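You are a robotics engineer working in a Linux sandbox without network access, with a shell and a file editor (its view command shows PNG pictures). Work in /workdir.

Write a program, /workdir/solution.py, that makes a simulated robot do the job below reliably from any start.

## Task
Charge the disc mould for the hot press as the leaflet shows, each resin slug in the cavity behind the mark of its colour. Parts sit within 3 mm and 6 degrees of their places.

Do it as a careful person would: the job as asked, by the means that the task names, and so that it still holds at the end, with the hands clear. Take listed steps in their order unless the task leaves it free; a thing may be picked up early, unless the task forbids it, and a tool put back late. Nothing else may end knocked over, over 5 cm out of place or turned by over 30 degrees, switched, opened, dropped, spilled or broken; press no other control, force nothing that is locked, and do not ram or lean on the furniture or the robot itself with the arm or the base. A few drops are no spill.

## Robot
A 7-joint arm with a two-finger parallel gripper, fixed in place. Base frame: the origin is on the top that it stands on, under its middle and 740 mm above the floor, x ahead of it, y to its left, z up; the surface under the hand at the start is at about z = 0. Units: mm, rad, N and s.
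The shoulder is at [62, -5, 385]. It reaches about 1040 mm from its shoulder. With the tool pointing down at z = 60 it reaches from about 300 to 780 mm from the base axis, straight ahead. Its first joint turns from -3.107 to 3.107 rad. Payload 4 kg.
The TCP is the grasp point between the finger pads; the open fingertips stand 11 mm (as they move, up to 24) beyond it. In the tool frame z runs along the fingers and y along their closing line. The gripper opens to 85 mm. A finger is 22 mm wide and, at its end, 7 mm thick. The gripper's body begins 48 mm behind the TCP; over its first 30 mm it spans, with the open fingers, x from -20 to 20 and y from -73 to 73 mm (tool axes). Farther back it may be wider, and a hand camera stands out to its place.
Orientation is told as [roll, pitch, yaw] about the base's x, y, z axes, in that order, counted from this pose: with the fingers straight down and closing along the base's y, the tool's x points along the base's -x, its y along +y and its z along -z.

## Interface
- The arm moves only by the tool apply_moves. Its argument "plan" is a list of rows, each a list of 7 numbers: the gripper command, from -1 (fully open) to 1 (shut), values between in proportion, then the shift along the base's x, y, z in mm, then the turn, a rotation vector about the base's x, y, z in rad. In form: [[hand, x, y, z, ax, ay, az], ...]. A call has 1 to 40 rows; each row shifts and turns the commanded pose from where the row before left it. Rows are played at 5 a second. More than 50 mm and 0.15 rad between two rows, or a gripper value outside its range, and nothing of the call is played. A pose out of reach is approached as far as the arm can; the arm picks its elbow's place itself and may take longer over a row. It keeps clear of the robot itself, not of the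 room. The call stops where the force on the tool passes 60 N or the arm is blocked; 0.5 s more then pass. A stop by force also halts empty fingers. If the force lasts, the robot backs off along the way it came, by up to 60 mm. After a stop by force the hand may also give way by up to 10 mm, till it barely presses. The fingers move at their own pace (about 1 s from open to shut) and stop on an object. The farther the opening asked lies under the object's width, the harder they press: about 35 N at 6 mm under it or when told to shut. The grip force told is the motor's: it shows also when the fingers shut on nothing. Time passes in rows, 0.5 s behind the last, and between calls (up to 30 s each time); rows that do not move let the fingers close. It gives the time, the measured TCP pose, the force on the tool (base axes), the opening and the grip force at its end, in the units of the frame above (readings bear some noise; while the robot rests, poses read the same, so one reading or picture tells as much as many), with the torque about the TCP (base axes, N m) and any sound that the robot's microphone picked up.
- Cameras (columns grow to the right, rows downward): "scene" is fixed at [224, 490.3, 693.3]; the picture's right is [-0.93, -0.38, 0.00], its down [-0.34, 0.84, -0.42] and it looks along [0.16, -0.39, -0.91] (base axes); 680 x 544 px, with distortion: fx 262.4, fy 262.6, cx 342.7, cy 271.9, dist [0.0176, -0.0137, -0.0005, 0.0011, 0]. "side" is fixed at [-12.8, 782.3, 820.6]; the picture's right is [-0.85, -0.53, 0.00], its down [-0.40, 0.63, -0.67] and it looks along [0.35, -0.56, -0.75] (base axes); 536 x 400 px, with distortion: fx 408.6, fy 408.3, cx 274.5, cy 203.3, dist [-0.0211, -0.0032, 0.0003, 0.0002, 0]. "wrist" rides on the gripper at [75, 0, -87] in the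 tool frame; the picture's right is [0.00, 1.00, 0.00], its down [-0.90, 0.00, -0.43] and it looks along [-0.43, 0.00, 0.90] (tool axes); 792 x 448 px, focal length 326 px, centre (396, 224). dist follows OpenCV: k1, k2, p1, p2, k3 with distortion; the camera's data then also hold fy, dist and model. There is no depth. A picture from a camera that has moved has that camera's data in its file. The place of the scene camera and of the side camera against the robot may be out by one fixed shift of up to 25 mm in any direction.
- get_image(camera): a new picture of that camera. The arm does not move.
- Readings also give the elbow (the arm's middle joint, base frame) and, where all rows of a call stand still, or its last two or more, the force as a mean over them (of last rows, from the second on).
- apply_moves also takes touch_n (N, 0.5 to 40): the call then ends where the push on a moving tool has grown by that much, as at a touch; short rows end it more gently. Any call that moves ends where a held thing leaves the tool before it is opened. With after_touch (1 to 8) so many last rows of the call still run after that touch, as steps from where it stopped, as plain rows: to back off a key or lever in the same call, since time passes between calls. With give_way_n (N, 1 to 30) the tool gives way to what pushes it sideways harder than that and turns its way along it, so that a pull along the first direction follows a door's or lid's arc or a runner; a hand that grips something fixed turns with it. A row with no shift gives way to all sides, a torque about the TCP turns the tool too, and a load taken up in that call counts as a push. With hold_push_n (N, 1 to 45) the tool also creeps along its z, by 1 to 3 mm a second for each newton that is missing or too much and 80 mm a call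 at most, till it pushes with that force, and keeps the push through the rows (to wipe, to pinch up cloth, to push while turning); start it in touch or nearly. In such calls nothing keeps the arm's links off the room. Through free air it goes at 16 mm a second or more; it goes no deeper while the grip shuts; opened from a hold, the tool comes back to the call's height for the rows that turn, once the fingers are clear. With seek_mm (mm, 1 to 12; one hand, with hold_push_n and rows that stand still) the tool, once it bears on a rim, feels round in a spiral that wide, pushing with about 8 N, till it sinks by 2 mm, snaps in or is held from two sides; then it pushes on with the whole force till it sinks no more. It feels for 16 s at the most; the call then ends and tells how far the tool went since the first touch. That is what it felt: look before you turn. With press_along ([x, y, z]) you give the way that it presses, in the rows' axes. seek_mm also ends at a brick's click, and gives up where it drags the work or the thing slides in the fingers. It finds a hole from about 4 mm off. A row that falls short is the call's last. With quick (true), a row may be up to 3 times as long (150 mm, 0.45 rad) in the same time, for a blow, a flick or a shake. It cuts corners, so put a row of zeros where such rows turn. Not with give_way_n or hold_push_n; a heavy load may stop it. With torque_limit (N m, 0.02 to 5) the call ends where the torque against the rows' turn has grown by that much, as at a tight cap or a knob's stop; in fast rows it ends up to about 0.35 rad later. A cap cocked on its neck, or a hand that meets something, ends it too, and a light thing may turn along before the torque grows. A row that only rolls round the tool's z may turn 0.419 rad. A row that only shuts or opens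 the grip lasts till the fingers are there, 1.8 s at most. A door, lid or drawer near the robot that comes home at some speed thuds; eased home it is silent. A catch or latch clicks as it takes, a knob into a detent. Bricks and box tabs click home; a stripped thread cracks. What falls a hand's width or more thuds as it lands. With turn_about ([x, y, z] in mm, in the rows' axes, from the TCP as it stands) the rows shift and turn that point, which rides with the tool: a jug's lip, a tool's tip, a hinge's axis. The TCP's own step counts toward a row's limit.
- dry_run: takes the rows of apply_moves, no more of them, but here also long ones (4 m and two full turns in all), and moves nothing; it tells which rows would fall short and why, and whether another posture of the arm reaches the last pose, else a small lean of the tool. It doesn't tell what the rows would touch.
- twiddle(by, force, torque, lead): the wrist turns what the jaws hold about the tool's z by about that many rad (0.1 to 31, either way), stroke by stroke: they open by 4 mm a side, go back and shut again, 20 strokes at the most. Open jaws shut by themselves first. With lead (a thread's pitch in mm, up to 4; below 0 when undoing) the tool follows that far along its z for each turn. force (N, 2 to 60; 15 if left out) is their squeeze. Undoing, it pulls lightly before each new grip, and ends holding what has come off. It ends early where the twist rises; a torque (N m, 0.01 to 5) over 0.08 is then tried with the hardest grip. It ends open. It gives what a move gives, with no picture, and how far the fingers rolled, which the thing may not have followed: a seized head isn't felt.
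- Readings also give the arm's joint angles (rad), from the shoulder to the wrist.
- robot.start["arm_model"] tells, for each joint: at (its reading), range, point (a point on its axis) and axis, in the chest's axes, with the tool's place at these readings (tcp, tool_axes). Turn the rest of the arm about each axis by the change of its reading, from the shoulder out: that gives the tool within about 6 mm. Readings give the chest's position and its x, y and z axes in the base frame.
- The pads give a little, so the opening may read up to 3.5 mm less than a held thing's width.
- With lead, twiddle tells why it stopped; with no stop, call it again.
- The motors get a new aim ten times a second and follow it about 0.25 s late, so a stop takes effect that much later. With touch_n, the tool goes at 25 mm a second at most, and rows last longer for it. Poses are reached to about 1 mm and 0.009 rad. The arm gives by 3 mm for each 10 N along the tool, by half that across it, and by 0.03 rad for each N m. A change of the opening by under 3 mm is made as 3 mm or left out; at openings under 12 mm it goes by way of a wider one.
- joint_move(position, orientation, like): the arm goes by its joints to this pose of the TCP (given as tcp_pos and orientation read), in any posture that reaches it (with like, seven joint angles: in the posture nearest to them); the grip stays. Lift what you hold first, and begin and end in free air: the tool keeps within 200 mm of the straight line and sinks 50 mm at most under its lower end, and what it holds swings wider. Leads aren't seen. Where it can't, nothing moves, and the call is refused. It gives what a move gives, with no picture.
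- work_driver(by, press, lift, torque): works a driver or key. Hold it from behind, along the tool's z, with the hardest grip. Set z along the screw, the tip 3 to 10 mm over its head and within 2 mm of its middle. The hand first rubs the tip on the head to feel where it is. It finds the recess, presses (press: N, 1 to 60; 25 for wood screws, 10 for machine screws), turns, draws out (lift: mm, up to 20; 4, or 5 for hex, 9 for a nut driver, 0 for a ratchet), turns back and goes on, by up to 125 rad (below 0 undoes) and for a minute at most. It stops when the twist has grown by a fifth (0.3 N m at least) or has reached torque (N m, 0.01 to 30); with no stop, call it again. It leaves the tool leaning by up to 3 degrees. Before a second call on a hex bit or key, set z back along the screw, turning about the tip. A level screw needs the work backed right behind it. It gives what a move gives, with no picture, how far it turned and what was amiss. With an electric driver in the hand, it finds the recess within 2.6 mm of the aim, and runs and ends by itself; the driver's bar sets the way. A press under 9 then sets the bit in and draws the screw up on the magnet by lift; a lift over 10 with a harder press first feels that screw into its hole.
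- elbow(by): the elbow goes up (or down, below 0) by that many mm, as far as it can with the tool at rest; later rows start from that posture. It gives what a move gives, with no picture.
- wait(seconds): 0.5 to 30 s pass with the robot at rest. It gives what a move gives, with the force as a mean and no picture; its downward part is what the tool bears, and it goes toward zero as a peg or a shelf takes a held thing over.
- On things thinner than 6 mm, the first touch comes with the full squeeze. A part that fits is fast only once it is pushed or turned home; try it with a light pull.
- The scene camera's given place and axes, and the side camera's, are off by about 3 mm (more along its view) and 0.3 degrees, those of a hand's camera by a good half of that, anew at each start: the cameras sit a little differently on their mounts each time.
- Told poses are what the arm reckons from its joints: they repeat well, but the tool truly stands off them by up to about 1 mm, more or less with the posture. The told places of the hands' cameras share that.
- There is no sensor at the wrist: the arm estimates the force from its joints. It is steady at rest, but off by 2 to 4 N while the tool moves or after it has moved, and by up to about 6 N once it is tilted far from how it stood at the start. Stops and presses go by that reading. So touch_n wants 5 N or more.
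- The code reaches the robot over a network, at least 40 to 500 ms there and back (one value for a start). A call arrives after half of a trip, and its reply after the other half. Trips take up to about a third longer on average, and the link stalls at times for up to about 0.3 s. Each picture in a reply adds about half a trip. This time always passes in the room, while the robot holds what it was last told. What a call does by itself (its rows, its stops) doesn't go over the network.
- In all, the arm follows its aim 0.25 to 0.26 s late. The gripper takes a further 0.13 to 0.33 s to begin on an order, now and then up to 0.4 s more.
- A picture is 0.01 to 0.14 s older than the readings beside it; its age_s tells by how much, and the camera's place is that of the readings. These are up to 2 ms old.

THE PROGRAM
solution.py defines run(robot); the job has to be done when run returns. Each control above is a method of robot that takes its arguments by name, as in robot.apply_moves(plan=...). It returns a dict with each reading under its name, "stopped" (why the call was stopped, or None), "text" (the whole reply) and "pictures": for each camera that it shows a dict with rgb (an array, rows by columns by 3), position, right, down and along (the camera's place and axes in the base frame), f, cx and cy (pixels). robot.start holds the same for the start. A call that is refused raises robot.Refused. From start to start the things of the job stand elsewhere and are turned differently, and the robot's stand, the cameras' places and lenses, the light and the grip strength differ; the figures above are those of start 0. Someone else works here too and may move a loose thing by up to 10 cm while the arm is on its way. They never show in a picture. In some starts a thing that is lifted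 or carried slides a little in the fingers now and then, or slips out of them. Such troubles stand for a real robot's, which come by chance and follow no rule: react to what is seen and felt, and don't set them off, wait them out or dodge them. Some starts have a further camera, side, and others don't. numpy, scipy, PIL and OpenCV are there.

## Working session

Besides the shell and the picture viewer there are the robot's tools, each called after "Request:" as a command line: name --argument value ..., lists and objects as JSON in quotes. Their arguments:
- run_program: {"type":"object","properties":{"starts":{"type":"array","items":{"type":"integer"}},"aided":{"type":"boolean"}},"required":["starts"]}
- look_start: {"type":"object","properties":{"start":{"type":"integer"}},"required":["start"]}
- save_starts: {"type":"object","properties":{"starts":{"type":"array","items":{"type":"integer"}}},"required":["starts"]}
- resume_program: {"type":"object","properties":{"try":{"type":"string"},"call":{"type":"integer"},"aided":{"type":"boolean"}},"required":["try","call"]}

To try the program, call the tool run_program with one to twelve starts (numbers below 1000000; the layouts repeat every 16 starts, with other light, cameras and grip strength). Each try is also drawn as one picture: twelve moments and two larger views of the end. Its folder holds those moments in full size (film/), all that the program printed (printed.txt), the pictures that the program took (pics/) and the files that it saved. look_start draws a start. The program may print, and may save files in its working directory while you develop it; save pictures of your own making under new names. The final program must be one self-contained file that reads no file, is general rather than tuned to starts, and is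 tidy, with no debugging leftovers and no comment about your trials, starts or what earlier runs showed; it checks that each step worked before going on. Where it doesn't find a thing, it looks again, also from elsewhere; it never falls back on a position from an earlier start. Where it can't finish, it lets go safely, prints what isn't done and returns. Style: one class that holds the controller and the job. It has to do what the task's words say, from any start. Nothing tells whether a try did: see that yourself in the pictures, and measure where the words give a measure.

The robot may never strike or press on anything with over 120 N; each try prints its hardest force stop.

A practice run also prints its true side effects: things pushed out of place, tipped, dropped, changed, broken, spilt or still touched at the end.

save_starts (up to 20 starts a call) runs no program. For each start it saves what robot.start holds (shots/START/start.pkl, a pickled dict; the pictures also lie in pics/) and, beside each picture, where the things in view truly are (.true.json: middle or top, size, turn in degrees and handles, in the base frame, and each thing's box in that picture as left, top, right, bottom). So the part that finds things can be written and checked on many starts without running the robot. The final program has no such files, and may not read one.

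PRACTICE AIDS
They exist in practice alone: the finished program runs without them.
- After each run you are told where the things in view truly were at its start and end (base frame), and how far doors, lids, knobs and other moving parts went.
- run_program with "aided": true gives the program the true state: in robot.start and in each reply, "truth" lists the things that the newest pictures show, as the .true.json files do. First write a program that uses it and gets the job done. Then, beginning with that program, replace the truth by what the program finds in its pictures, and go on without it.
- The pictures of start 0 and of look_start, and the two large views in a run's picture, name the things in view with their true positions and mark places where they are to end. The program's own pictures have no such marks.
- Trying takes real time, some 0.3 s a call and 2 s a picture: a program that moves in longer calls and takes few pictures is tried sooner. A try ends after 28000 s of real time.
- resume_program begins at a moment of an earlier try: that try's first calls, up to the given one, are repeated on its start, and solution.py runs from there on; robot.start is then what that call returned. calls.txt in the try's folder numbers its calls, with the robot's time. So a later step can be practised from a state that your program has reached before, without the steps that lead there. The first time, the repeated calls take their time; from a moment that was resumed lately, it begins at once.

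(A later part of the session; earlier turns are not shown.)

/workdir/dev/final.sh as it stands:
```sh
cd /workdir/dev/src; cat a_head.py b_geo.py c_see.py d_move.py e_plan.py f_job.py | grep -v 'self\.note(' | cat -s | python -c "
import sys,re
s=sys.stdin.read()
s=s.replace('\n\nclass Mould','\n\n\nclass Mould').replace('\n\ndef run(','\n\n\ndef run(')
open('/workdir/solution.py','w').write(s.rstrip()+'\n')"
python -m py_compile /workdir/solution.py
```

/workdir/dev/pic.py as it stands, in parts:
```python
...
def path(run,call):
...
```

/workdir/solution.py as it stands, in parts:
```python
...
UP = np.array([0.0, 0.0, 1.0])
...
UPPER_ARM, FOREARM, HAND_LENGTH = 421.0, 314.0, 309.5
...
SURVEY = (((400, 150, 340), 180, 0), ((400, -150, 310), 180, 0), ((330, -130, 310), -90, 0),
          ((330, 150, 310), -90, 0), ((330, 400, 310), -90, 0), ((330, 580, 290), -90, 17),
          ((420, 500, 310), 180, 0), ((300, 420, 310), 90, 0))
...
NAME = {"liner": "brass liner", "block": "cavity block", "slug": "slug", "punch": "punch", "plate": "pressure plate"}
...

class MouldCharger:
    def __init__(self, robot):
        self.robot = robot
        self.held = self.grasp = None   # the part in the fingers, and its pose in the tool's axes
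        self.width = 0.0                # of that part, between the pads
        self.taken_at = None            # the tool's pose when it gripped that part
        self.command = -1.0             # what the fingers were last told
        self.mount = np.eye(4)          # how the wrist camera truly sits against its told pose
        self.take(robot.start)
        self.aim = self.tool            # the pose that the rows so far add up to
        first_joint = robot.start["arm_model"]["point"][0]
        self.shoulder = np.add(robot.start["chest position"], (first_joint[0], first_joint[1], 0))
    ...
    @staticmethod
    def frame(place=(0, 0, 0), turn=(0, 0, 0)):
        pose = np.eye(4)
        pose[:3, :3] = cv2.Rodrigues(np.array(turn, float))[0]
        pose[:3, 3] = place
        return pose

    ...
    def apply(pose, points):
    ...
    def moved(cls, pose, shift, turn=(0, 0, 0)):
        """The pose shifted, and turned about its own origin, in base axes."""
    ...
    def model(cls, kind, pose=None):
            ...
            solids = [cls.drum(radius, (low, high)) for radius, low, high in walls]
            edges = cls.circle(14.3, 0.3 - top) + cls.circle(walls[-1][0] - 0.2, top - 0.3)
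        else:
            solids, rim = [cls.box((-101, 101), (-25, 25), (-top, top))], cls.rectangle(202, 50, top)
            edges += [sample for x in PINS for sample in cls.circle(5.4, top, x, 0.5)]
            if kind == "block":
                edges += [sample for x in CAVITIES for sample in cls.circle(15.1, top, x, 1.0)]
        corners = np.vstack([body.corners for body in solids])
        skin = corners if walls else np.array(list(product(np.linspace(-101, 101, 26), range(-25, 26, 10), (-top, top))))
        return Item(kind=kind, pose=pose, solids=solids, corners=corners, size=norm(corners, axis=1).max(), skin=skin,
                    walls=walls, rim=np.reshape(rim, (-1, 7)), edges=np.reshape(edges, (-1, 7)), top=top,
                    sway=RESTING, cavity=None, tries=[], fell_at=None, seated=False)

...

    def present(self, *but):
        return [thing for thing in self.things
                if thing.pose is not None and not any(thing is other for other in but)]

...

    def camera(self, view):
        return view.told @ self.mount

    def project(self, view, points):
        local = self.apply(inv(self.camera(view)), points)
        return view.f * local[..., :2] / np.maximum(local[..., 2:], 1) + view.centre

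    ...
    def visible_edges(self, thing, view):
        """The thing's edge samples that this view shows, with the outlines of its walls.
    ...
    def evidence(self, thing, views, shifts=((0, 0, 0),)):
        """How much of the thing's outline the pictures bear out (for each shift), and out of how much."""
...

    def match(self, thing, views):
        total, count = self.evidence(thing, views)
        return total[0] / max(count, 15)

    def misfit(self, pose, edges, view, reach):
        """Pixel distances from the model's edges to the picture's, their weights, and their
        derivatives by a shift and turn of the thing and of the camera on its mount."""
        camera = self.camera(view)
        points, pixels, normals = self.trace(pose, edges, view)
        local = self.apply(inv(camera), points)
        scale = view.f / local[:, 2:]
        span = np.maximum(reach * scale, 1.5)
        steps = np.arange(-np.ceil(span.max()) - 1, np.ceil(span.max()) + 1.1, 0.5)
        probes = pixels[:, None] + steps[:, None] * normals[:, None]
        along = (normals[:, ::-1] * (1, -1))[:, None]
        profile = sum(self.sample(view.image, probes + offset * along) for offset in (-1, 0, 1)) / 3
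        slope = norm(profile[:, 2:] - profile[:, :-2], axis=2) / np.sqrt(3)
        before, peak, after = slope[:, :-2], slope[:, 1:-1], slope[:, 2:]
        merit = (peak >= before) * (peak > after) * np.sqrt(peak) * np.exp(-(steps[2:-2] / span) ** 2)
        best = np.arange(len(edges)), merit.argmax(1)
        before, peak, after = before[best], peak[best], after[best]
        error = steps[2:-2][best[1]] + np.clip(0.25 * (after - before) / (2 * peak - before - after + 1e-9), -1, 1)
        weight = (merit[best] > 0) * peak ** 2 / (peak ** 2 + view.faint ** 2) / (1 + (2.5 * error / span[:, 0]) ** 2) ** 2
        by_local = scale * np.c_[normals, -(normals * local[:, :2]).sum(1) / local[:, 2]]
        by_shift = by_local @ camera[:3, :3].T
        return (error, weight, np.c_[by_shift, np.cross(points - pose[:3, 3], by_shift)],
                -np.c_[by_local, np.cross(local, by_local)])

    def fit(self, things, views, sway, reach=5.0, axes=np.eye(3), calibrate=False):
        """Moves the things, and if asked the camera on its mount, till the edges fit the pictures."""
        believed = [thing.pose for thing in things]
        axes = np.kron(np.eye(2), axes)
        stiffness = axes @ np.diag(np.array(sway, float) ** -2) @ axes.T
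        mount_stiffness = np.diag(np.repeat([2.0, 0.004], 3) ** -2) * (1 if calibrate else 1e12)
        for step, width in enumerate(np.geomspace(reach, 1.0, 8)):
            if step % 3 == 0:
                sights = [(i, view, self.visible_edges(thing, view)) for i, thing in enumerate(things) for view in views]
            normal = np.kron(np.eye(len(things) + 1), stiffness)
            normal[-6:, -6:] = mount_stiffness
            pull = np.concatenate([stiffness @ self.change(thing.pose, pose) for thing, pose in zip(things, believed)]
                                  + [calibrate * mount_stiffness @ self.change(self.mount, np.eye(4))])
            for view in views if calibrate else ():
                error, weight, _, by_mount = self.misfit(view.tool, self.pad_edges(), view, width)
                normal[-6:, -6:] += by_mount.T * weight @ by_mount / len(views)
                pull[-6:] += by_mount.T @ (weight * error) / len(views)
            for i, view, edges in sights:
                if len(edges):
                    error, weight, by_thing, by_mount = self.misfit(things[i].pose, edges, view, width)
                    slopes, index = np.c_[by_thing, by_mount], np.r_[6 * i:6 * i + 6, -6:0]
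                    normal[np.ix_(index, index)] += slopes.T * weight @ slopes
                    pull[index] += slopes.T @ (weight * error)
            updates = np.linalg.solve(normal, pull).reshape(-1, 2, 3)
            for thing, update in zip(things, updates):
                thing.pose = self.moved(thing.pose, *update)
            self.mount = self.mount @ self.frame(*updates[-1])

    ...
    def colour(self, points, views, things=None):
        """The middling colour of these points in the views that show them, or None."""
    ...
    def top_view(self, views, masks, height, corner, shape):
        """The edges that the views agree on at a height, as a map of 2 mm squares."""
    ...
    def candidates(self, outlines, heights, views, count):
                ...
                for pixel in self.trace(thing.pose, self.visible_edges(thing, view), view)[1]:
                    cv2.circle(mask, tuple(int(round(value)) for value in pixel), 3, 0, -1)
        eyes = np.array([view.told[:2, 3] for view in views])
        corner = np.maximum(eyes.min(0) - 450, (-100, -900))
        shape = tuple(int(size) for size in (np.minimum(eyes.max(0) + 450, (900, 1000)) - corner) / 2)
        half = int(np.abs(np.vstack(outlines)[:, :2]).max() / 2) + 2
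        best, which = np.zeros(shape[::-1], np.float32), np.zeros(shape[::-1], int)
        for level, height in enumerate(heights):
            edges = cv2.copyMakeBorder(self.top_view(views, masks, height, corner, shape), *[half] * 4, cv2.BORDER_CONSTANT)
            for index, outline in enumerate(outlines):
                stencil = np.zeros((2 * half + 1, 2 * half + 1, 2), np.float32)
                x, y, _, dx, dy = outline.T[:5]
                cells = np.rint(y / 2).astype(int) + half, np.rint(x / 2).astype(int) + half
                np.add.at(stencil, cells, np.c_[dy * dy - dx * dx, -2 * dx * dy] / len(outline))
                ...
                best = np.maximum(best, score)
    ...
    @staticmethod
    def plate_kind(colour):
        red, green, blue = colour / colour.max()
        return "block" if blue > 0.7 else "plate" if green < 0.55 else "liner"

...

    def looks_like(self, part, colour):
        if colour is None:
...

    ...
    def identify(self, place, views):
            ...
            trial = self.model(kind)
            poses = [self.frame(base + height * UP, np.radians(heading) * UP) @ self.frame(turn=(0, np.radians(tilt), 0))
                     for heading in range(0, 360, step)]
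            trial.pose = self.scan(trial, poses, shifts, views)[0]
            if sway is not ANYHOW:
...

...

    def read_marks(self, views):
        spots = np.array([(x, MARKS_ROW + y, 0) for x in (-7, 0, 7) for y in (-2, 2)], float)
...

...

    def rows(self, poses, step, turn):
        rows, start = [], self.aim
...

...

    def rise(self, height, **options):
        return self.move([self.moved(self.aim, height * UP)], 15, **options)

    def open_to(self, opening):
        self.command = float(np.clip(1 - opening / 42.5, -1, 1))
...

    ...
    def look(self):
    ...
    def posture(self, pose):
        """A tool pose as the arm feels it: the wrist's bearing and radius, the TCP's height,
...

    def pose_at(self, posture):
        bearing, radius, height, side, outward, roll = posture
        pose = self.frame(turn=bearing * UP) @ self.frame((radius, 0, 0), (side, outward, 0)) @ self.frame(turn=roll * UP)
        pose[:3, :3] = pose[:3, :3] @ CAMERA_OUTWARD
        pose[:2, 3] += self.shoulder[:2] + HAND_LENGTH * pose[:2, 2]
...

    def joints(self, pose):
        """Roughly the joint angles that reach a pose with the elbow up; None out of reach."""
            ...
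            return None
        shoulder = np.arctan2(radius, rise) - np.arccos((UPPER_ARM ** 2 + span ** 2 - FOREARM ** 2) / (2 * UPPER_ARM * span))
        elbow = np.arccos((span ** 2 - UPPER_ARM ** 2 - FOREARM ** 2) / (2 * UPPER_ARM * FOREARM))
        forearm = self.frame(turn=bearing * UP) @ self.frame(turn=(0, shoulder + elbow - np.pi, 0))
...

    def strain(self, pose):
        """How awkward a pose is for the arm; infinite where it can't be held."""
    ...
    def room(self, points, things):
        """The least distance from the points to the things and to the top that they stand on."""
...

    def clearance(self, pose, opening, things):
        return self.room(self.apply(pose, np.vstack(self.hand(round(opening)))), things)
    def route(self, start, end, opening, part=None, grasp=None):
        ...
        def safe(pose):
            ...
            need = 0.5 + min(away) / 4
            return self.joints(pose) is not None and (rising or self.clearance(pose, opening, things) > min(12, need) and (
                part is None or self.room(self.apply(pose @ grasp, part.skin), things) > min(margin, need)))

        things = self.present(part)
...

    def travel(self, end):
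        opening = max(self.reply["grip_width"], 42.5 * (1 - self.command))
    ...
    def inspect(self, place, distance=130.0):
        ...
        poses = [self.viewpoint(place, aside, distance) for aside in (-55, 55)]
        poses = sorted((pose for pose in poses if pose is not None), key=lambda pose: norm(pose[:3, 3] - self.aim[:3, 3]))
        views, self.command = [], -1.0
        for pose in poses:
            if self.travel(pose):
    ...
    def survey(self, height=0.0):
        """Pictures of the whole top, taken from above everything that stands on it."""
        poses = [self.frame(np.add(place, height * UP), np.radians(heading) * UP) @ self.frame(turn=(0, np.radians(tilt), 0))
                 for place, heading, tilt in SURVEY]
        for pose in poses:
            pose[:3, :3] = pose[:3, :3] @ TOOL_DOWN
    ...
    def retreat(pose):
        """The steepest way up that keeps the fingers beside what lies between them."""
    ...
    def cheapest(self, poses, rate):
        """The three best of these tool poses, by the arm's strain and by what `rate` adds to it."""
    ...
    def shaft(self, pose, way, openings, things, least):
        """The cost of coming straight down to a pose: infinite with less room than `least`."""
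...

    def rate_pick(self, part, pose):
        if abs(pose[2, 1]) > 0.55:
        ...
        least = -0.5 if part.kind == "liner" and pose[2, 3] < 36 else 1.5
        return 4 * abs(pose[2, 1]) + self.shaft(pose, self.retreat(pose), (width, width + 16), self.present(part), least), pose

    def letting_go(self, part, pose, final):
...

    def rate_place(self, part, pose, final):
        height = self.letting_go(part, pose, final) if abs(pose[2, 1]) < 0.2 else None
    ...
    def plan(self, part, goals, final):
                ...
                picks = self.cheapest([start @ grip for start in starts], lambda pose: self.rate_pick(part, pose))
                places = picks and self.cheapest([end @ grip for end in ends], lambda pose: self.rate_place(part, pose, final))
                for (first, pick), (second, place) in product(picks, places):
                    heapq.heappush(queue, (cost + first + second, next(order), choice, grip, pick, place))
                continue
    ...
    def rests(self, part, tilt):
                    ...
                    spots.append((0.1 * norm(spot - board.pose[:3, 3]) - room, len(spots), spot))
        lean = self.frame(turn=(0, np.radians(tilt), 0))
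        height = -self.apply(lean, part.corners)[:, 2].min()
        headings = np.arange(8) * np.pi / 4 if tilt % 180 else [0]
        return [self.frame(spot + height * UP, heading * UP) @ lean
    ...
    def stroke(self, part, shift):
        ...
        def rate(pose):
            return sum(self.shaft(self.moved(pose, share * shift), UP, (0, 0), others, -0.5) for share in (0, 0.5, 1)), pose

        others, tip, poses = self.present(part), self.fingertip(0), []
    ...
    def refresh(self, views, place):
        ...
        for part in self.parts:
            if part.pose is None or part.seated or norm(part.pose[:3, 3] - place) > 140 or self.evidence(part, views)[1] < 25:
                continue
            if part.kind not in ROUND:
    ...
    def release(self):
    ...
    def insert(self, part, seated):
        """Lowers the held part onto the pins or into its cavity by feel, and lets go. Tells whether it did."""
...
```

```bash
cd /workdir && sed -n 1130,1440p solution.py; cat dev/ed.py; cat dev/build.sh; cat dev/src/z_debug.py
```

```text
        return (self.match(part, views) > 0.5 and norm(error[:3]) < (5 if part.kind == "punch" else 2.8)
                and norm(error[3:5]) < 0.06 and self.looks_like(part, self.own_colour(part, views)))

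    def off_seat(self, part, place):
        """How far a place is from the part's own in the mould, seen from above."""
        return norm((place - self.seat(part)[:3, 3])[:2])

    def check_seat(self, part, mouth_is_clear=False):
        """Looks whether a part that is seen nowhere else is in its place, in a cavity's mouth, or nearby."""
        part.pose = None
        views = self.inspect(self.seat(part)[:3, 3])
        if not self.follow_mould(part, views):
            return
        part.seated = self.is_seated(part, views, mouth_is_clear)
        part.pose = self.seat(part) if part.seated else None
        if part.seated:
            return
        covered = [punch.cavity for punch in self.parts
                   if part.kind in ROUND and not mouth_is_clear and punch.kind == "punch" and not punch.seated
                   and self.cavity_ring(punch.cavity, views, 0.5) < (0.87 if punch.cavity == part.cavity else 0.65)]
        if not covered:
            self.search(views)
        elif not any(self.clear_mouth(part, cavity) for cavity in covered):
            self.check_seat(part, True)

    def locate(self, part, setbacks):
        """Looks closely where the part was last seen, and everywhere if it isn't near there.
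        Tells whether it has been seen well enough to be taken."""
        place, part.fell_at = part.fell_at if part.pose is None else part.pose[:3, 3], None
        if place is not None and part.pose is None and self.off_seat(part, place) < 35:
            self.check_seat(part)
            return False
        if place is not None:
            views = self.inspect(place, 130 + 25 * setbacks)
            if part.kind in ROUND and part.pose is not None:
                part.pose = None
                self.adopt(self.identify(place, views), [part])
            self.refresh(views, place)
            if part.pose is not None:
                return norm((part.pose[:3, 3] - place)[:2]) < 45
        if part.tries:
            self.check_seat(part)
        if part.pose is None and part.fell_at is None and self.bolster.pose is not None:
            self.search(self.survey(40 * setbacks))
        return False

    # ------------------------------------------------------------------ handling

    def holding(self):
        """Whether the part is still between the fingers."""
        part = self.held
        if part and not -8 < self.reply["grip_width"] - self.width < 4:
            place, part.pose, self.held = part.pose[:3, 3], None, None
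            part.fell_at = place * (1, 1, 0) + (self.ground(place)[0] + part.top) * UP
            self.open_to(self.width + 9)
            self.rise(max(0, 130 - self.aim[2, 3]))
        return self.held is not None

    def pick(self, part, plan):
        """Takes a part up, following it by sight till the fingers are nearly round it."""
        pick, way, planned, views = plan.pick, self.retreat(plan.pick), part.pose, []
        self.command = 1 - (WIDTH[part.kind] + 16) / 42.5
        if not self.travel(self.moved(pick, HOVER * way)):
            return False
        for height in (HOVER, 36):
            self.move([self.moved(pick, height * way)], 20)
            views.append(self.look())
            self.refresh(views[-1:] if self.is_gone(part, views[-1:]) else views, planned[:3, 3])
            if part.pose is not None and part.kind in ROUND:
                pick = self.moved(plan.pick, part.pose[:3, 3] - planned[:3, 3])
            elif part.pose is not None:
                pick = part.pose @ inv(planned) @ plan.pick
            if (part.pose is None or norm(self.change(plan.pick, pick) * (1, 1, 1, 60, 60, 60)) > 8
                    or self.clearance(pick, WIDTH[part.kind] + 16, self.present(part)) < -1.5):
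                self.rise(HOVER - height)
                return False
        arrived = self.move([self.moved(pick, 30 * way)]) and self.move([pick], 5, touch_n=10)
        if not arrived and norm(self.tool[:3, 3] - pick[:3, 3]) > 3:
            self.move([self.moved(self.aim, HOVER * way)], 15)
            return False
        self.open_to(0)
        self.held, self.grasp, self.width = part, inv(self.tool) @ part.pose, WIDTH[part.kind]
        self.taken_at = self.aim
        if self.holding():
            self.rise(LIFT[part.kind])
        return self.holding()

    def measure_grasp(self, view):
        """Finds how the held part lies in the fingers, where it may have slid down or swung about the pads."""
        part, believed, axes = self.held, self.held.pose, self.tool[:3, :3]
        if part.kind in ROUND:
            swings, shifts = np.arange(-24, 25) / 20, np.arange(-1, 8.1, 0.5)[:, None] * -UP
        else:
            swings = np.arange(-24, 25) / 40
            shifts = np.array([x * believed[:3, 0] - z * UP for x in np.arange(-18, 19, 1.5) for z in range(-4, 12)])
        pads = self.tool @ self.frame((self.fingertip(WIDTH[part.kind]) - 4) * UP)
        swung = [pads @ self.frame(turn=(0, swing, 0)) @ inv(pads) @ believed for swing in swings]
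        guesses = [believed] + self.scan(part, [believed], shifts, [view]) + self.scan(part, swung, shifts, [view])[:6]
        self.best_fit(part, guesses, 2, [view], IN_HAND_ROUND if part.kind in ROUND else IN_HAND, 1.5, axes)
        self.grasp = inv(self.tool) @ part.pose

    def take_aim(self, with_mould):
        """Looks at the held part and, if asked, at the mould; tells whether they are still there."""
        view = self.look() if self.holding() else None
        if not self.holding():
            return False
        self.measure_grasp(view)
        return not with_mould or self.follow_mould(self.held, [view])

    def tool_for(self, goal):
        """The tool pose that puts the held part at a goal; a round part may spin as it likes."""
        if self.held.kind == "slug" and goal[:3, 2] @ self.held.pose[:3, 2] < 0:
            goal = goal @ self.frame(turn=(np.pi, 0, 0))
        if self.held.kind in ROUND:
            spin = inv(goal) @ self.held.pose
            goal = goal @ self.frame(turn=np.arctan2(spin[1, 0] - spin[0, 1], spin[0, 0] + spin[1, 1]) * UP)
        elif goal[:3, 0] @ self.held.pose[:3, 0] < 0:
            goal = goal @ self.frame(turn=np.pi * UP)
        return goal @ inv(self.grasp)

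    def release(self):
        self.held = None
        self.open_to(self.width + 9)
        self.move([self.moved(self.aim, 20 * UP)], 8)
        self.rise(HOVER - 20)

    def seating(self, part):
        """The tool's pose with the held part in its place, spun as little as the room allows, or None."""
        seat = self.seat(part)
        turns = np.radians(np.arange(-45, 46, 15) if part.kind in ROUND else [0])
        poses = [seat @ self.frame(turn=turn * UP) @ inv(seat) @ self.tool_for(seat) for turn in turns]
        costs = [4 * abs(turn) + self.strain(pose) + self.rate_place(part, pose, True)[0] for turn, pose in zip(turns, poses)]
        return poses[np.argmin(costs)] if min(costs) < np.inf else None

    def peeks(self, part, pose):
        """Poses beside this one from which the camera sees the held part against the bare top and the
        mould next to it; past a plate it should see the nearer pin."""
        along, across = self.bolster.pose[:3, :2].T
        if part.kind in ROUND:
            offsets = [side * across for side in (-95, -70, 80)]
        else:
            eye = self.apply(pose, CAMERA_PLACE)
            sight = eye + pose[:3, 2] * (2 * BOLSTER_HEIGHT - eye[2]) / pose[2, 2]
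            shift = PINS[1] * np.sign(along @ pose[:3, 0]) - along @ (sight - self.bolster.pose[:3, 3])
            offsets = [share * shift * along + side * across for share in (1, 0.5, 0) for side in (-70, 70)]
        return [aside for aside in (self.moved(pose, offset) for offset in offsets) if self.strain(aside) < np.inf]

    def line_up(self, part, seated, height):
        """Brings the held part to a height right over its place by sight; gives the pose that seats it, or None."""
        above, measured = self.above(part, seated, True), None
        for _ in range(6):
            if measured is None:
                for pose in self.peeks(part, above) + [above]:
                    if self.travel(pose) or not self.holding():
                        break
                if not self.take_aim(part.kind in ROUND or pose is not above):
                    return None
                measured = self.grasp
            seated = self.seating(part)
            if seated is None:
                return None
            above = self.above(part, seated, True)
            error = self.change(self.tool, self.moved(seated, height * UP))
            if norm(error[:2]) < 0.8 and abs(error[2]) < 1.5 and norm(error[3:]) < 0.015:
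                break
            if not (self.travel(self.moved(seated, height * UP)) and self.take_aim(part.kind in ROUND)):
                return None
            if part.kind in ROUND and norm(self.change(measured, self.grasp) * (1, 1, 1, 20, 20, 20)) > 3:
                measured = None
                self.rise(30)
        return self.seating(part)

    def slide(self, level, **options):
        """Takes the TCP straight up or down to a level, giving way to whatever guides the held part."""
        self.move([self.moved(self.aim, (level - self.aim[2, 3]) * UP)], 3, give_way_n=4, **options)
        self.aim = self.tool

    def insert(self, part, seated):
        """Lowers the held part onto the pins or into its cavity by feel, and lets go. Tells whether it did."""
        mouth = (SEAT["block"] + HEIGHT["block"] if part.kind in ROUND else PIN_HEIGHT) - SEAT[part.kind]
        for nudge in NUDGES:
            seated = self.line_up(part, seated, mouth + 9)
            if seated is None:
                return False
            height, level = self.letting_go(part, seated, True), seated[2, 3]
            # The liner is too thin to stay level in the fingers if it rubs; once on the pins it slides home by itself.
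            enough = mouth - 15 if part.kind == "liner" else height + (1 if height else 3)
            self.move([self.moved(seated, self.bolster.pose[:3, :2] @ nudge + (mouth + 4) * UP)])
            for push in (10, 14, 18):
                before = self.tool[2, 3]
                self.slide(level + (height or -3), touch_n=push)
                if not self.holding():
                    return False
                if self.tool[2, 3] < level + enough:
                    self.release()
                    return True
                if self.tool[2, 3] > before - 2:
                    break
            self.slide(level + mouth + 9)
            self.rise(30)
            if not self.holding():
                return False
        return False

    def clear_mouth(self, part, cavity):
        """Grips a round part that leans in the mouth of a cavity, as it comes, and puts it down elsewhere.
        Tells whether there was anything to grip."""
        sunk, others, options = 8.0, self.present(part), []
        leaning = self.block.pose @ self.frame((CAVITIES[cavity], 0, self.block.top - sunk + part.top))
        for tilt in (0, 0.25, -0.25):
            grip = self.frame((sunk - part.top + 2.5 + 11 * abs(tilt)) * UP, (0, np.pi + tilt, 0))
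            grip = grip @ self.frame(-self.fingertip(HEIGHT["slug"]) * UP)
            picks = self.cheapest([spin @ grip for spin in self.spins(part, leaning)],
                                  lambda pose: (self.shaft(pose, UP, (WIDTH[part.kind], 64), others, 0.9), pose))
            places = self.cheapest([spin @ grip for rest in self.rests(part, 0) for spin in self.spins(part, rest)],
                                   lambda pose: self.rate_place(part, pose, False))
            options += [(first + second + 4 * abs(tilt), pick, place) for (first, pick), (second, place) in product(picks, places)]
        if not options:
            return False
        _, pick, place = min(options, key=lambda option: option[0])
        self.open_to(64)
        if self.travel(self.moved(pick, HOVER * UP)) and self.move([self.moved(pick, 40 * UP)]):
            self.move([pick], 5, touch_n=10)
            self.open_to(0)
            if self.reply["grip_width"] > 10:
                self.held, self.grasp, self.width = part, inv(pick) @ leaning, self.reply["grip_width"]
        self.rise(HOVER)
        gripped = self.held is not None
        if self.holding():
            self.set_down(place)
        return gripped

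    def drag_clear(self, part):
        """Drags a part that lies where no grip fits to where one does; tells whether it found a way."""
        for shift, berth in self.ways_out(part):
            pose = self.stroke(part, shift)
            if pose is None:
                continue
            self.open_to(0)
            if self.travel(self.moved(pose, HOVER * UP)) and self.move([self.moved(pose, 15 * UP)], 15):
                touched = not self.move([self.moved(pose, -9 * UP)], 4, touch_n=8)
                if touched:
                    self.move([self.moved(self.aim, shift)], 4, hold_push_n=12, press_along=[0, 0, -1])
                    self.aim, part.pose, part.sway = self.tool, berth, ANYHOW
            self.rise(HOVER)
            return True
        return False

    def set_down(self, pose):
        """Takes the tool towards a pose, from above and by feel, and lets go when the held part stands."""
        lowest = self.apply(pose @ self.grasp, self.held.skin)[:, 2].min()
        self.travel(self.moved(pose, (HOVER - min(lowest - 10, 0)) * UP))
        if self.holding():
            self.move([self.moved(self.aim, (pose[2, 3] - 3 - self.aim[2, 3]) * UP)], 4, touch_n=7)
        if self.holding():
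            self.held.sway = ANYHOW
            self.release()

    # ------------------------------------------------------------------ the job

    def transfer(self, part, plan):
        """Carries a plan out; a part that won't go to its goal is put back."""
        part.tries.append(plan.choice)
        if not self.pick(part, plan):
            return
        if plan.final:
            if self.insert(part, plan.place):
                self.check_seat(part)
        elif self.travel(self.above(part, plan.place, False)) and self.take_aim(False):
            self.set_down(self.tool_for(plan.goal))
        if self.holding():
            self.set_down(self.taken_at)

    def install(self, part):
        """Works on a part till it is in its place, as long as there is hope for it."""
        rounds = setbacks = 0
        while not part.seated and rounds < 16 and setbacks < 3:
            if self.bolster.pose is None:
                self.find_mould()
            seen = self.locate(part, setbacks)
            plan = self.choose(part) if seen else None
            if plan:
                self.transfer(part, plan)
            acted = plan or seen and self.drag_clear(part)
            rounds, setbacks = rounds + 1, 0 if acted else setbacks + (seen or part.pose is None)

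    def charge(self):
        """Puts the parts in, kind by kind in the leaflet's order, and leaves with the hand clear."""
        try:
            for kind in NAME:
                parts = [part for part in self.parts if part.kind == kind]
                for part in parts * 2:  # one that was given up gets a second chance when the others are in
                    self.install(part)
                if not all(part.seated for part in parts):
                    raise RuntimeError(f"a {NAME[kind]} could not be put in its place")
            print("The mould is charged.")
        except Exception as why:
            if self.holding():
                self.set_down(self.taken_at)
            print(f"Stopped: {why}. Not in place: " + ", ".join(NAME[part.kind] for part in self.parts if not part.seated))
        self.rise(max(0, 250 - self.aim[2, 3]))


def run(robot):
    MouldCharger(robot).charge()
def sub(f,a,b):
    p='/workdir/dev/src/'+f; s=open(p).read(); assert s.count(a)==1,(f,a,s.count(a)); open(p,'w').write(s.replace(a,b))
def method(f,name,new):
    """replace a whole method"""
    import re
    p='/workdir/dev/src/'+f; s=open(p).read()
    m=re.search(r'(    @\w+(\(.*\))?\n)*    def '+name+r'\(.*?(?=\n\n    (def |@|# ---)|\n\n\ndef |\Z)',s,re.S) if False else None
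    lines=s.split('\n'); i=[k for k,l in enumerate(lines) if l.startswith('    def '+name+'(')]; assert len(i)==1,name
    a=i[0]
    while lines[a-1].startswith('    @'): a-=1
    b=i[0]+1
    while b<len(lines) and (lines[b].startswith('     ') or not lines[b].strip()): b+=1
    while not lines[b-1].strip(): b-=1
    lines[a:b]=new.strip('\n').split('\n') if new else []
    if not new: del lines[a]
    open(p,'w').write('\n'.join(lines))
cd /workdir/dev/src; cat a_head.py b_geo.py c_see.py d_move.py e_plan.py f_job.py z_debug.py > /workdir/solution.py; python -m py_compile /workdir/solution.py


def _fmt(a):
    if isinstance(a, Item):
        if a.pose is None: return a.kind + ' LOST'
        R = a.pose[:3, :3]
        return '%s%s@%s y%.1f t%.1f' % (a.kind, '' if a.cavity is None else a.cavity, _fmt(a.pose[:3, 3]), np.degrees(np.arctan2(R[1, 0], R[0, 0])), np.degrees(np.arccos(np.clip(R[2, 2], -1, 1))))
    if isinstance(a, np.ndarray) and a.shape == (4, 4):
        return 'T%s tilt %.0f' % (_fmt(a[:3, 3]), np.degrees(np.arctan2(-a[0, 2], -a[2, 2])))
    if isinstance(a, (np.ndarray, list, tuple)): return '[' + ' '.join(_fmt(x) for x in a) + ']'
    if isinstance(a, (float, np.floating)): return '%.3f' % a if abs(a) < 0.1 else '%.2f' % a if abs(a) < 10 else '%.1f' % a
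    return str(a)
_LOG, _DUMP, _N, _TRUTH, _TRUE = [], [], [0], [None], [None]
_FAKE = dict(slide=0.0, drop=0.0, rows=(4, 26), most=3, mouth=0.0)
_DROP = [None, 0, 0]
def _note(self, *a):
    if a[0] == 'in hand' and _TRUTH[0]:
        c = [x for x in _TRUTH[0] if {'plate': 'pressure'}.get(a[1].kind, a[1].kind) in x['name']]
        if c:
            x = min(c, key=lambda x: norm(x['centre'] - a[1].pose[:3, 3]))
            a += ('| err', a[1].pose[:3, 3] - x['centre'], 'tilt', x['tilt'])
    if a[0] in ('located', 'not near', 'GONE') and _TRUTH[0]:
        c = [x for x in _TRUTH[0] if {'plate': 'pressure'}.get(a[1].kind, a[1].kind) in x['name']]
        if c and a[1].pose is not None:
            x = min(c, key=lambda x: norm(x['centre'] - a[1].pose[:3, 3]))
            a += ('| err', a[1].pose[:3, 3] - x['centre'], 'tilt', x['tilt'])
    _LOG.append('%6.1f #%d ' % (self.reply.get('clock', 0), _N[0]) + ' '.join(_fmt(x) for x in a))
MouldCharger.note = _note
_look, _pick = MouldCharger.look, MouldCharger.pick
def _spy_look(self):
    import sys
    view = _look(self)
    _DUMP.append(dict(call=_N[0], caller=sys._getframe(1).f_code.co_name, tool=self.tool, mount=self.mount, opening=self.reply['grip_width'],
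                      held=None if self.held is None else [p is self.held for p in self.parts].index(True), grasp=self.grasp, true=_TRUE[0],
                      poses=[t.pose for t in self.things], seated=[t.seated for t in self.things], marks=self.marks, truth=_TRUTH[0],
                      told=view.told, f=view.f, centre=view.centre))
    return view
MouldCharger.look = _spy_look
_RNG = np.random.default_rng(5)
def _fake_pick(self, part, plan):
    nominal, _TRUE[0] = inv(plan.pick) @ part.pose, None
    if plan.final and _RNG.random() < _FAKE['slide']:
        for _ in range(20):
            pads = plan.pick @ self.frame((self.fingertip(WIDTH[part.kind]) - 6) * UP)
            swing = _RNG.uniform(-1, 1) * (0.7 if part.kind in ROUND else 0.3) * (_RNG.random() < 0.75)
            off = self.moved(pads @ self.frame(turn=(0, swing, 0)) @ inv(pads) @ plan.pick, _RNG.uniform(0, 2.5 if part.kind in ROUND else 5) * UP)
            if self.rate_pick(part, off)[0] + self.strain(off) < 6:
                ok = _pick(self, part, Item(**dict(vars(plan), pick=off)))
                if ok:
                    _TRUE[0], self.grasp = self.grasp, nominal
                    self.note('FAKE slide', swing, self.change(nominal, _TRUE[0]))
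                return ok
    _DROP[0] = None
    if _DROP[2] < _FAKE['most'] and _RNG.random() < _FAKE['drop']:
        _DROP[:2] = int(_RNG.integers(*_FAKE['rows'])), WIDTH[part.kind]
    ok = _pick(self, part, plan)
    _TRUE[0] = self.grasp
    return ok
MouldCharger.pick = _fake_pick
_slide, _RNG2 = MouldCharger.slide, np.random.default_rng(3)
def _fake_slide(self, level, **options):
    if options and self.held and self.held.kind in ROUND and not getattr(self.held, 'faked', 0) and _RNG2.random() < _FAKE['mouth']:
        part, a = self.held, _RNG2.uniform(0, 7)
        part.faked, _DROP[0] = 1, None
        r = _RNG2.uniform(2, 6)
        self.move([self.moved(self.aim, (r * np.cos(a), r * np.sin(a), 3))])
        self.open_to(WIDTH[part.kind] + 8); self.open_to(0)
        self.note('FAKE mouth drop', r)
        return
    _slide(self, level, **options)
MouldCharger.slide = _fake_slide
class _Spy:
    def __init__(self, r): self._r = r; self.start = r.start; self.Refused = r.Refused
    def __getattr__(self, k):
        f = getattr(self._r, k)
        def g(**kw):
            _N[0] += 1
            if k == 'apply_moves' and _DROP[0] is not None and kw['plan'][0][0] > 0.99 and any(kw['plan'][0][1:]):
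                if 'touch_n' in kw: _DROP[0] = None
                elif len(kw['plan']) < _DROP[0]: _DROP[0] -= len(kw['plan'])
                else:
                    f(plan=kw['plan'][:_DROP[0]])
                    f(plan=[[1 - (_DROP[1] + 8) / 42.5, 0, 0, 0, 0, 0, 0]] * 2)
                    r = f(plan=[[1, 0, 0, 0, 0, 0, 0]] * 2)
                    _N[0] += 2; _DROP[0] = None; _DROP[2] += 1
                    _LOG.append('%6.1f #%d FAKE drop' % (r['clock'], _N[0]))
                    return dict(r, stopped='fake drop')
            r = f(**kw)
            if k == 'get_image': _TRUTH[0] = r.get('truth')
            if 'sound' in r or 'heard' in r.get('text', ''): _LOG.append('   sound #%d %s' % (_N[0], r.get('sound') or r['text'][-150:]))
            return r
        return g
def run(robot):
    import traceback, time, pickle
    global _RNG, _RNG2
    _RNG2 = np.random.default_rng(int(abs(sum(robot.start['tcp_pos'])) * 10) + 1)
    _RNG = np.random.default_rng(int(abs(sum(robot.start['tcp_pos'])) * 10))
    spy = _Spy(robot)
    resumed = robot.start['clock'] > 5
    if resumed:
        spy.start = dict(robot.start); spy.start.setdefault('arm_model', dict(point=[[62, -5, 0]]))
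        _FAKE.update(slide=0, drop=0, mouth=0)
    m = MouldCharger(spy)
    def one():
        m.open_to(85); m.find_mould()
        for p in m.parts:
            if p.pose is not None and m.off_seat(p, p.pose[:3, 3]) < 3 and p.kind not in ROUND: p.seated = True; m.restack()
            else: m.install(p); print(p.kind, p.seated); return
    try: one() if resumed else m.charge()
    except Exception: _LOG.append(traceback.format_exc()); print(_LOG[-1][-300:])
    open('log.txt', 'w').write('\n'.join(_LOG) + '\n')
    pickle.dump(_DUMP, open('dump.pkl', 'wb'))
    print('clock', m.reply['clock'], 'calls', _N[0], 'cpu %.0f' % time.process_time())
```

```bash
cd /workdir && cp solution.py dev/solution_before_tidy.py && cp -r dev/src dev/src_v26 && cat > /tmp/tidy.py <<'EOF'
import sys, glob
sys.path.insert(0, '/workdir/dev')
files = {f: open(f).read() for f in sorted(glob.glob('/workdir/dev/src/[a-f]_*.py'))}
def sub(a, b):
    hits = [f for f, s in files.items() if a in s]
    assert len(hits) == 1 and files[hits[0]].count(a) == 1, (a, hits)
    files[hits[0]] = files[hits[0]].replace(a, b)
def doc(sig, text):
    sub('    def %s:\n' % sig, '    def %s:\n        """%s"""\n' % (sig, text))

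sub('''        skin = corners if walls else np.array(list(product(np.linspace(-101, 101, 26), range(-25, 26, 10), (-top, top))))
''', '''        faces = product(np.linspace(-101, 101, 26), range(-25, 26, 10), (-top, top))
        skin = corners if walls else np.array(list(faces))
''')
sub('''        weight = (merit[best] > 0) * peak ** 2 / (peak ** 2 + view.faint ** 2) / (1 + (2.5 * error / span[:, 0]) ** 2) ** 2
''', '''        strength = (merit[best] > 0) * peak ** 2 / (peak ** 2 + view.faint ** 2)
        weight = strength / (1 + (2.5 * error / span[:, 0]) ** 2) ** 2
''')
sub('''                sights = [(i, view, self.visible_edges(thing, view)) for i, thing in enumerate(things) for view in views]
''', '''                sights = [(i, view, self.visible_edges(thing, view))
                          for i, thing in enumerate(things) for view in views]
''')
sub('''            edges = cv2.copyMakeBorder(self.top_view(views, masks, height, corner, shape), *[half] * 4, cv2.BORDER_CONSTANT)
''', '''            edges = self.top_view(views, masks, height, corner, shape)
            edges = cv2.copyMakeBorder(edges, half, half, half, half, cv2.BORDER_CONSTANT)
''')
sub('''            poses = [self.frame(base + height * UP, np.radians(heading) * UP) @ self.frame(turn=(0, np.radians(tilt), 0))
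                     for heading in range(0, 360, step)]
''', '''            lean = self.frame(turn=(0, np.radians(tilt), 0))
            poses = [self.frame(base + height * UP, np.radians(heading) * UP) @ lean for heading in range(0, 360, step)]
''')
sub('''        pose = self.frame(turn=bearing * UP) @ self.frame((radius, 0, 0), (side, outward, 0)) @ self.frame(turn=roll * UP)
''', '''        wrist = self.frame(turn=bearing * UP) @ self.frame((radius, 0, 0), (side, outward, 0))
        pose = wrist @ self.frame(turn=roll * UP)
''')
sub('''        shoulder = np.arctan2(radius, rise) - np.arccos((UPPER_ARM ** 2 + span ** 2 - FOREARM ** 2) / (2 * UPPER_ARM * span))
''', '''        raised = np.arccos((UPPER_ARM ** 2 + span ** 2 - FOREARM ** 2) / (2 * UPPER_ARM * span))
        shoulder = np.arctan2(radius, rise) - raised
''')
sub('''            return self.joints(pose) is not None and (rising or self.clearance(pose, opening, things) > min(12, need) and (
                part is None or self.room(self.apply(pose @ grasp, part.skin), things) > min(margin, need)))
''', '''            if self.joints(pose) is None:
                return False
            return rising or self.clearance(pose, opening, things) > min(12, need) and (
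                part is None or self.room(self.apply(pose @ grasp, part.skin), things) > min(margin, need))
''')
sub('''        poses = sorted((pose for pose in poses if pose is not None), key=lambda pose: norm(pose[:3, 3] - self.aim[:3, 3]))
''', '''        poses = sorted((pose for pose in poses if pose is not None),
                       key=lambda pose: norm(pose[:3, 3] - self.aim[:3, 3]))
''')
sub('''        poses = [self.frame(np.add(place, height * UP), np.radians(heading) * UP) @ self.frame(turn=(0, np.radians(tilt), 0))
                 for place, heading, tilt in SURVEY]
''', '''        poses = [self.frame(np.add(place, height * UP), np.radians(heading) * UP)
                 @ self.frame(turn=(0, np.radians(tilt), 0)) for place, heading, tilt in SURVEY]
''')
sub('''        return 4 * abs(pose[2, 1]) + self.shaft(pose, self.retreat(pose), (width, width + 16), self.present(part), least), pose
''', '''        cramp = self.shaft(pose, self.retreat(pose), (width, width + 16), self.present(part), least)
        return 4 * abs(pose[2, 1]) + cramp, pose
''')
sub('''                places = picks and self.cheapest([end @ grip for end in ends], lambda pose: self.rate_place(part, pose, final))
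''', '''                places = picks and self.cheapest([end @ grip for end in ends],
                                                 lambda pose: self.rate_place(part, pose, final))
''')
sub('''            return sum(self.shaft(self.moved(pose, share * shift), UP, (0, 0), others, -0.5) for share in (0, 0.5, 1)), pose
''', '''            stops = [self.moved(pose, share * shift) for share in (0, 0.5, 1)]
            return sum(self.shaft(stop, UP, (0, 0), others, -0.5) for stop in stops), pose
''')
sub('''            if part.pose is None or part.seated or norm(part.pose[:3, 3] - place) > 140 or self.evidence(part, views)[1] < 25:
''', '''            if (part.pose is None or part.seated or norm(part.pose[:3, 3] - place) > 140
                    or self.evidence(part, views)[1] < 25):
''')
sub('''        costs = [4 * abs(turn) + self.strain(pose) + self.rate_place(part, pose, True)[0] for turn, pose in zip(turns, poses)]
''', '''        costs = [4 * abs(turn) + self.strain(pose) + self.rate_place(part, pose, True)[0]
                 for turn, pose in zip(turns, poses)]
''')
sub('''            options += [(first + second + 4 * abs(tilt), pick, place) for (first, pick), (second, place) in product(picks, places)]
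''', '''            options += [(first + second + 4 * abs(tilt), pick, place)
                        for (first, pick), (second, place) in product(picks, places)]
''')
sub('''            print(f"Stopped: {why}. Not in place: " + ", ".join(NAME[part.kind] for part in self.parts if not part.seated))
''', '''            left = ", ".join(NAME[part.kind] for part in self.parts if not part.seated)
            print(f"Stopped: {why}. Not in place: {left}.")
''')
sub('red, green, blue = colour / colour.max()', '_, green, blue = colour / colour.max()')
sub('class MouldCharger:\n', 'class MouldCharger:\n    """Holds what is known of the robot and the things, and does the job."""\n\n')
doc('frame(place=(0, 0, 0), turn=(0, 0, 0))', 'A pose from a place and a rotation vector.')
doc('present(self, *but)', 'The things whose places are known, but for these.')
doc('camera(self, view)', "The camera's true pose for a view.")
doc('project(self, view, points)', 'The pixels at which these points show.')
doc('match(self, thing, views)', "The share of the thing's outline that the pictures bear out.")
doc('plate_kind(colour)', 'Which of the three long parts has this colour: steel, copper or brass.')
doc('looks_like(self, part, colour)', 'Whether the part could be of this colour.')
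doc('read_marks(self, views)', 'The colours of the marks in front of the cavities; none unless all of them show.')
doc('rows(self, poses, step, turn)', 'Rows that lead from the present aim through these poses.')
doc('rise(self, height, **options)', 'Goes straight up.')
doc('open_to(self, opening)', 'Works the fingers with the arm at rest.')
doc('look(self)', 'A view through the wrist camera, taken at rest.')
doc('pose_at(self, posture)', 'The tool pose that has this posture.')
doc('clearance(self, pose, opening, things)', 'The room that the hand would have at a pose.')
doc('travel(self, end)', 'Goes to a pose by a free route; tells whether it got there.')
doc('rate_pick(self, part, pose)', 'The cost of gripping a part from a tool pose, and that pose.')
doc('rate_place(self, part, pose, final)', 'The cost of putting a part down from a tool pose, and that pose.')
doc('release(self)', 'Lets go and draws the fingers out upwards.')
for f, s in files.items(): open(f, 'w').write(s)
EOF
python /tmp/tidy.py && sh dev/final.sh && awk 'length>120{print FILENAME": "FNR": "length}' solution.py; wc -l solution.py; diff dev/solution_before_tidy.py solution.py | head -220; python -m pyflakes solution.py 2>&1 | head; grep -n "open(\|pickle\|truth\|note" solution.py
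```

```text
1470 solution.py
58a59,60
>     """Holds what is known of the robot and the things, and does the job."""
> 
81a84
>         """A pose from a place and a rotation vector."""
175c178,179
<         skin = corners if walls else np.array(list(product(np.linspace(-101, 101, 26), range(-25, 26, 10), (-top, top))))
---
>         faces = product(np.linspace(-101, 101, 26), range(-25, 26, 10), (-top, top))
>         skin = corners if walls else np.array(list(faces))
220a225
>         """The things whose places are known, but for these."""
289a295
>         """The camera's true pose for a view."""
292a299
>         """The pixels at which these points show."""
353a361
>         """The share of the thing's outline that the pictures bear out."""
375c383,384
<         weight = (merit[best] > 0) * peak ** 2 / (peak ** 2 + view.faint ** 2) / (1 + (2.5 * error / span[:, 0]) ** 2) ** 2
---
>         strength = (merit[best] > 0) * peak ** 2 / (peak ** 2 + view.faint ** 2)
>         weight = strength / (1 + (2.5 * error / span[:, 0]) ** 2) ** 2
389c398,399
<                 sights = [(i, view, self.visible_edges(thing, view)) for i, thing in enumerate(things) for view in views]
---
>                 sights = [(i, view, self.visible_edges(thing, view))
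>                           for i, thing in enumerate(things) for view in views]
488c498,499
<             edges = cv2.copyMakeBorder(self.top_view(views, masks, height, corner, shape), *[half] * 4, cv2.BORDER_CONSTANT)
---
>             edges = self.top_view(views, masks, height, corner, shape)
>             edges = cv2.copyMakeBorder(edges, half, half, half, half, cv2.BORDER_CONSTANT)
507c518,519
<         red, green, blue = colour / colour.max()
---
>         """Which of the three long parts has this colour: steel, copper or brass."""
>         _, green, blue = colour / colour.max()
552a565
>         """Whether the part could be of this colour."""
580,581c593,594
<             poses = [self.frame(base + height * UP, np.radians(heading) * UP) @ self.frame(turn=(0, np.radians(tilt), 0))
<                      for heading in range(0, 360, step)]
---
>             lean = self.frame(turn=(0, np.radians(tilt), 0))
>             poses = [self.frame(base + height * UP, np.radians(heading) * UP) @ lean for heading in range(0, 360, step)]
614a628
>         """The colours of the marks in front of the cavities; none unless all of them show."""
629a644
>         """Rows that lead from the present aim through these poses."""
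651a667
>         """Goes straight up."""
654a671
>         """Works the fingers with the arm at rest."""
663a681
>         """A view through the wrist camera, taken at rest."""
678a697
>         """The tool pose that has this posture."""
680c699,700
<         pose = self.frame(turn=bearing * UP) @ self.frame((radius, 0, 0), (side, outward, 0)) @ self.frame(turn=roll * UP)
---
>         wrist = self.frame(turn=bearing * UP) @ self.frame((radius, 0, 0), (side, outward, 0))
>         pose = wrist @ self.frame(turn=roll * UP)
693c713,714
<         shoulder = np.arctan2(radius, rise) - np.arccos((UPPER_ARM ** 2 + span ** 2 - FOREARM ** 2) / (2 * UPPER_ARM * span))
---
>         raised = np.arccos((UPPER_ARM ** 2 + span ** 2 - FOREARM ** 2) / (2 * UPPER_ARM * span))
>         shoulder = np.arctan2(radius, rise) - raised
719a741
>         """The room that the hand would have at a pose."""
728,729c750,753
<             return self.joints(pose) is not None and (rising or self.clearance(pose, opening, things) > min(12, need) and (
<                 part is None or self.room(self.apply(pose @ grasp, part.skin), things) > min(margin, need)))
---
>             if self.joints(pose) is None:
>                 return False
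>             return rising or self.clearance(pose, opening, things) > min(12, need) and (
>                 part is None or self.room(self.apply(pose @ grasp, part.skin), things) > min(margin, need))
775a800
>         """Goes to a pose by a free route; tells whether it got there."""
794c819,820
<         poses = sorted((pose for pose in poses if pose is not None), key=lambda pose: norm(pose[:3, 3] - self.aim[:3, 3]))
---
>         poses = sorted((pose for pose in poses if pose is not None),
>                        key=lambda pose: norm(pose[:3, 3] - self.aim[:3, 3]))
804,805c830,831
<         poses = [self.frame(np.add(place, height * UP), np.radians(heading) * UP) @ self.frame(turn=(0, np.radians(tilt), 0))
<                  for place, heading, tilt in SURVEY]
---
>         poses = [self.frame(np.add(place, height * UP), np.radians(heading) * UP)
>                  @ self.frame(turn=(0, np.radians(tilt), 0)) for place, heading, tilt in SURVEY]
894a921
>         """The cost of gripping a part from a tool pose, and that pose."""
899c926,927
<         return 4 * abs(pose[2, 1]) + self.shaft(pose, self.retreat(pose), (width, width + 16), self.present(part), least), pose
---
>         cramp = self.shaft(pose, self.retreat(pose), (width, width + 16), self.present(part), least)
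>         return 4 * abs(pose[2, 1]) + cramp, pose
912a941
>         """The cost of putting a part down from a tool pose, and that pose."""
936c965,966
<                 places = picks and self.cheapest([end @ grip for end in ends], lambda pose: self.rate_place(part, pose, final))
---
>                 places = picks and self.cheapest([end @ grip for end in ends],
>                                                  lambda pose: self.rate_place(part, pose, final))
984c1014,1015
<             return sum(self.shaft(self.moved(pose, share * shift), UP, (0, 0), others, -0.5) for share in (0, 0.5, 1)), pose
---
>             stops = [self.moved(pose, share * shift) for share in (0, 0.5, 1)]
>             return sum(self.shaft(stop, UP, (0, 0), others, -0.5) for stop in stops), pose
1092c1123,1124
<             if part.pose is None or part.seated or norm(part.pose[:3, 3] - place) > 140 or self.evidence(part, views)[1] < 25:
---
>             if (part.pose is None or part.seated or norm(part.pose[:3, 3] - place) > 140
>                     or self.evidence(part, views)[1] < 25):
1250a1283
>         """Lets go and draws the fingers out upwards."""
1261c1294,1295
<         costs = [4 * abs(turn) + self.strain(pose) + self.rate_place(part, pose, True)[0] for turn, pose in zip(turns, poses)]
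---
>         costs = [4 * abs(turn) + self.strain(pose) + self.rate_place(part, pose, True)[0]
>                  for turn, pose in zip(turns, poses)]
1346c1380,1381
<             options += [(first + second + 4 * abs(tilt), pick, place) for (first, pick), (second, place) in product(picks, places)]
---
>             options += [(first + second + 4 * abs(tilt), pick, place)
>                         for (first, pick), (second, place) in product(picks, places)]
1429c1464,1465
<             print(f"Stopped: {why}. Not in place: " + ", ".join(NAME[part.kind] for part in self.parts if not part.seated))
---
>             left = ", ".join(NAME[part.kind] for part in self.parts if not part.seated)
>             print(f"Stopped: {why}. Not in place: {left}.")
python3.13: No module named pyflakes
```

View /workdir/start0/pics/000_side.png

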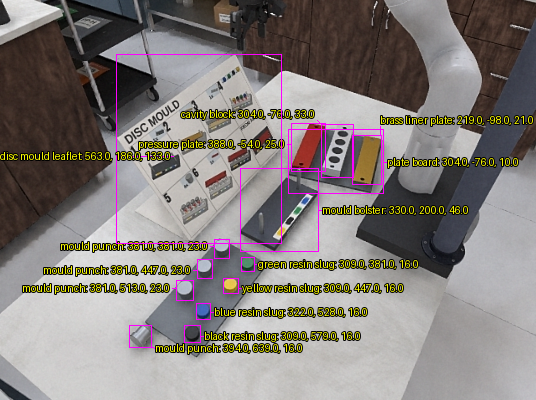

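```bash
cd /workdir && sed -i 's/has this colour: steel, copper or brass\./has this colour: steel, red or brass./' dev/src/c_see.py && sh dev/final.sh && grep -n "steel, red" solution.py && md5sum solution.py && cp solution.py dev/solution_final_A.py
```

```text
518:        """Which of the three long parts has this colour: steel, red or brass."""
6828a98b4b2b03eebdff6b362ae4db37  solution.py
```

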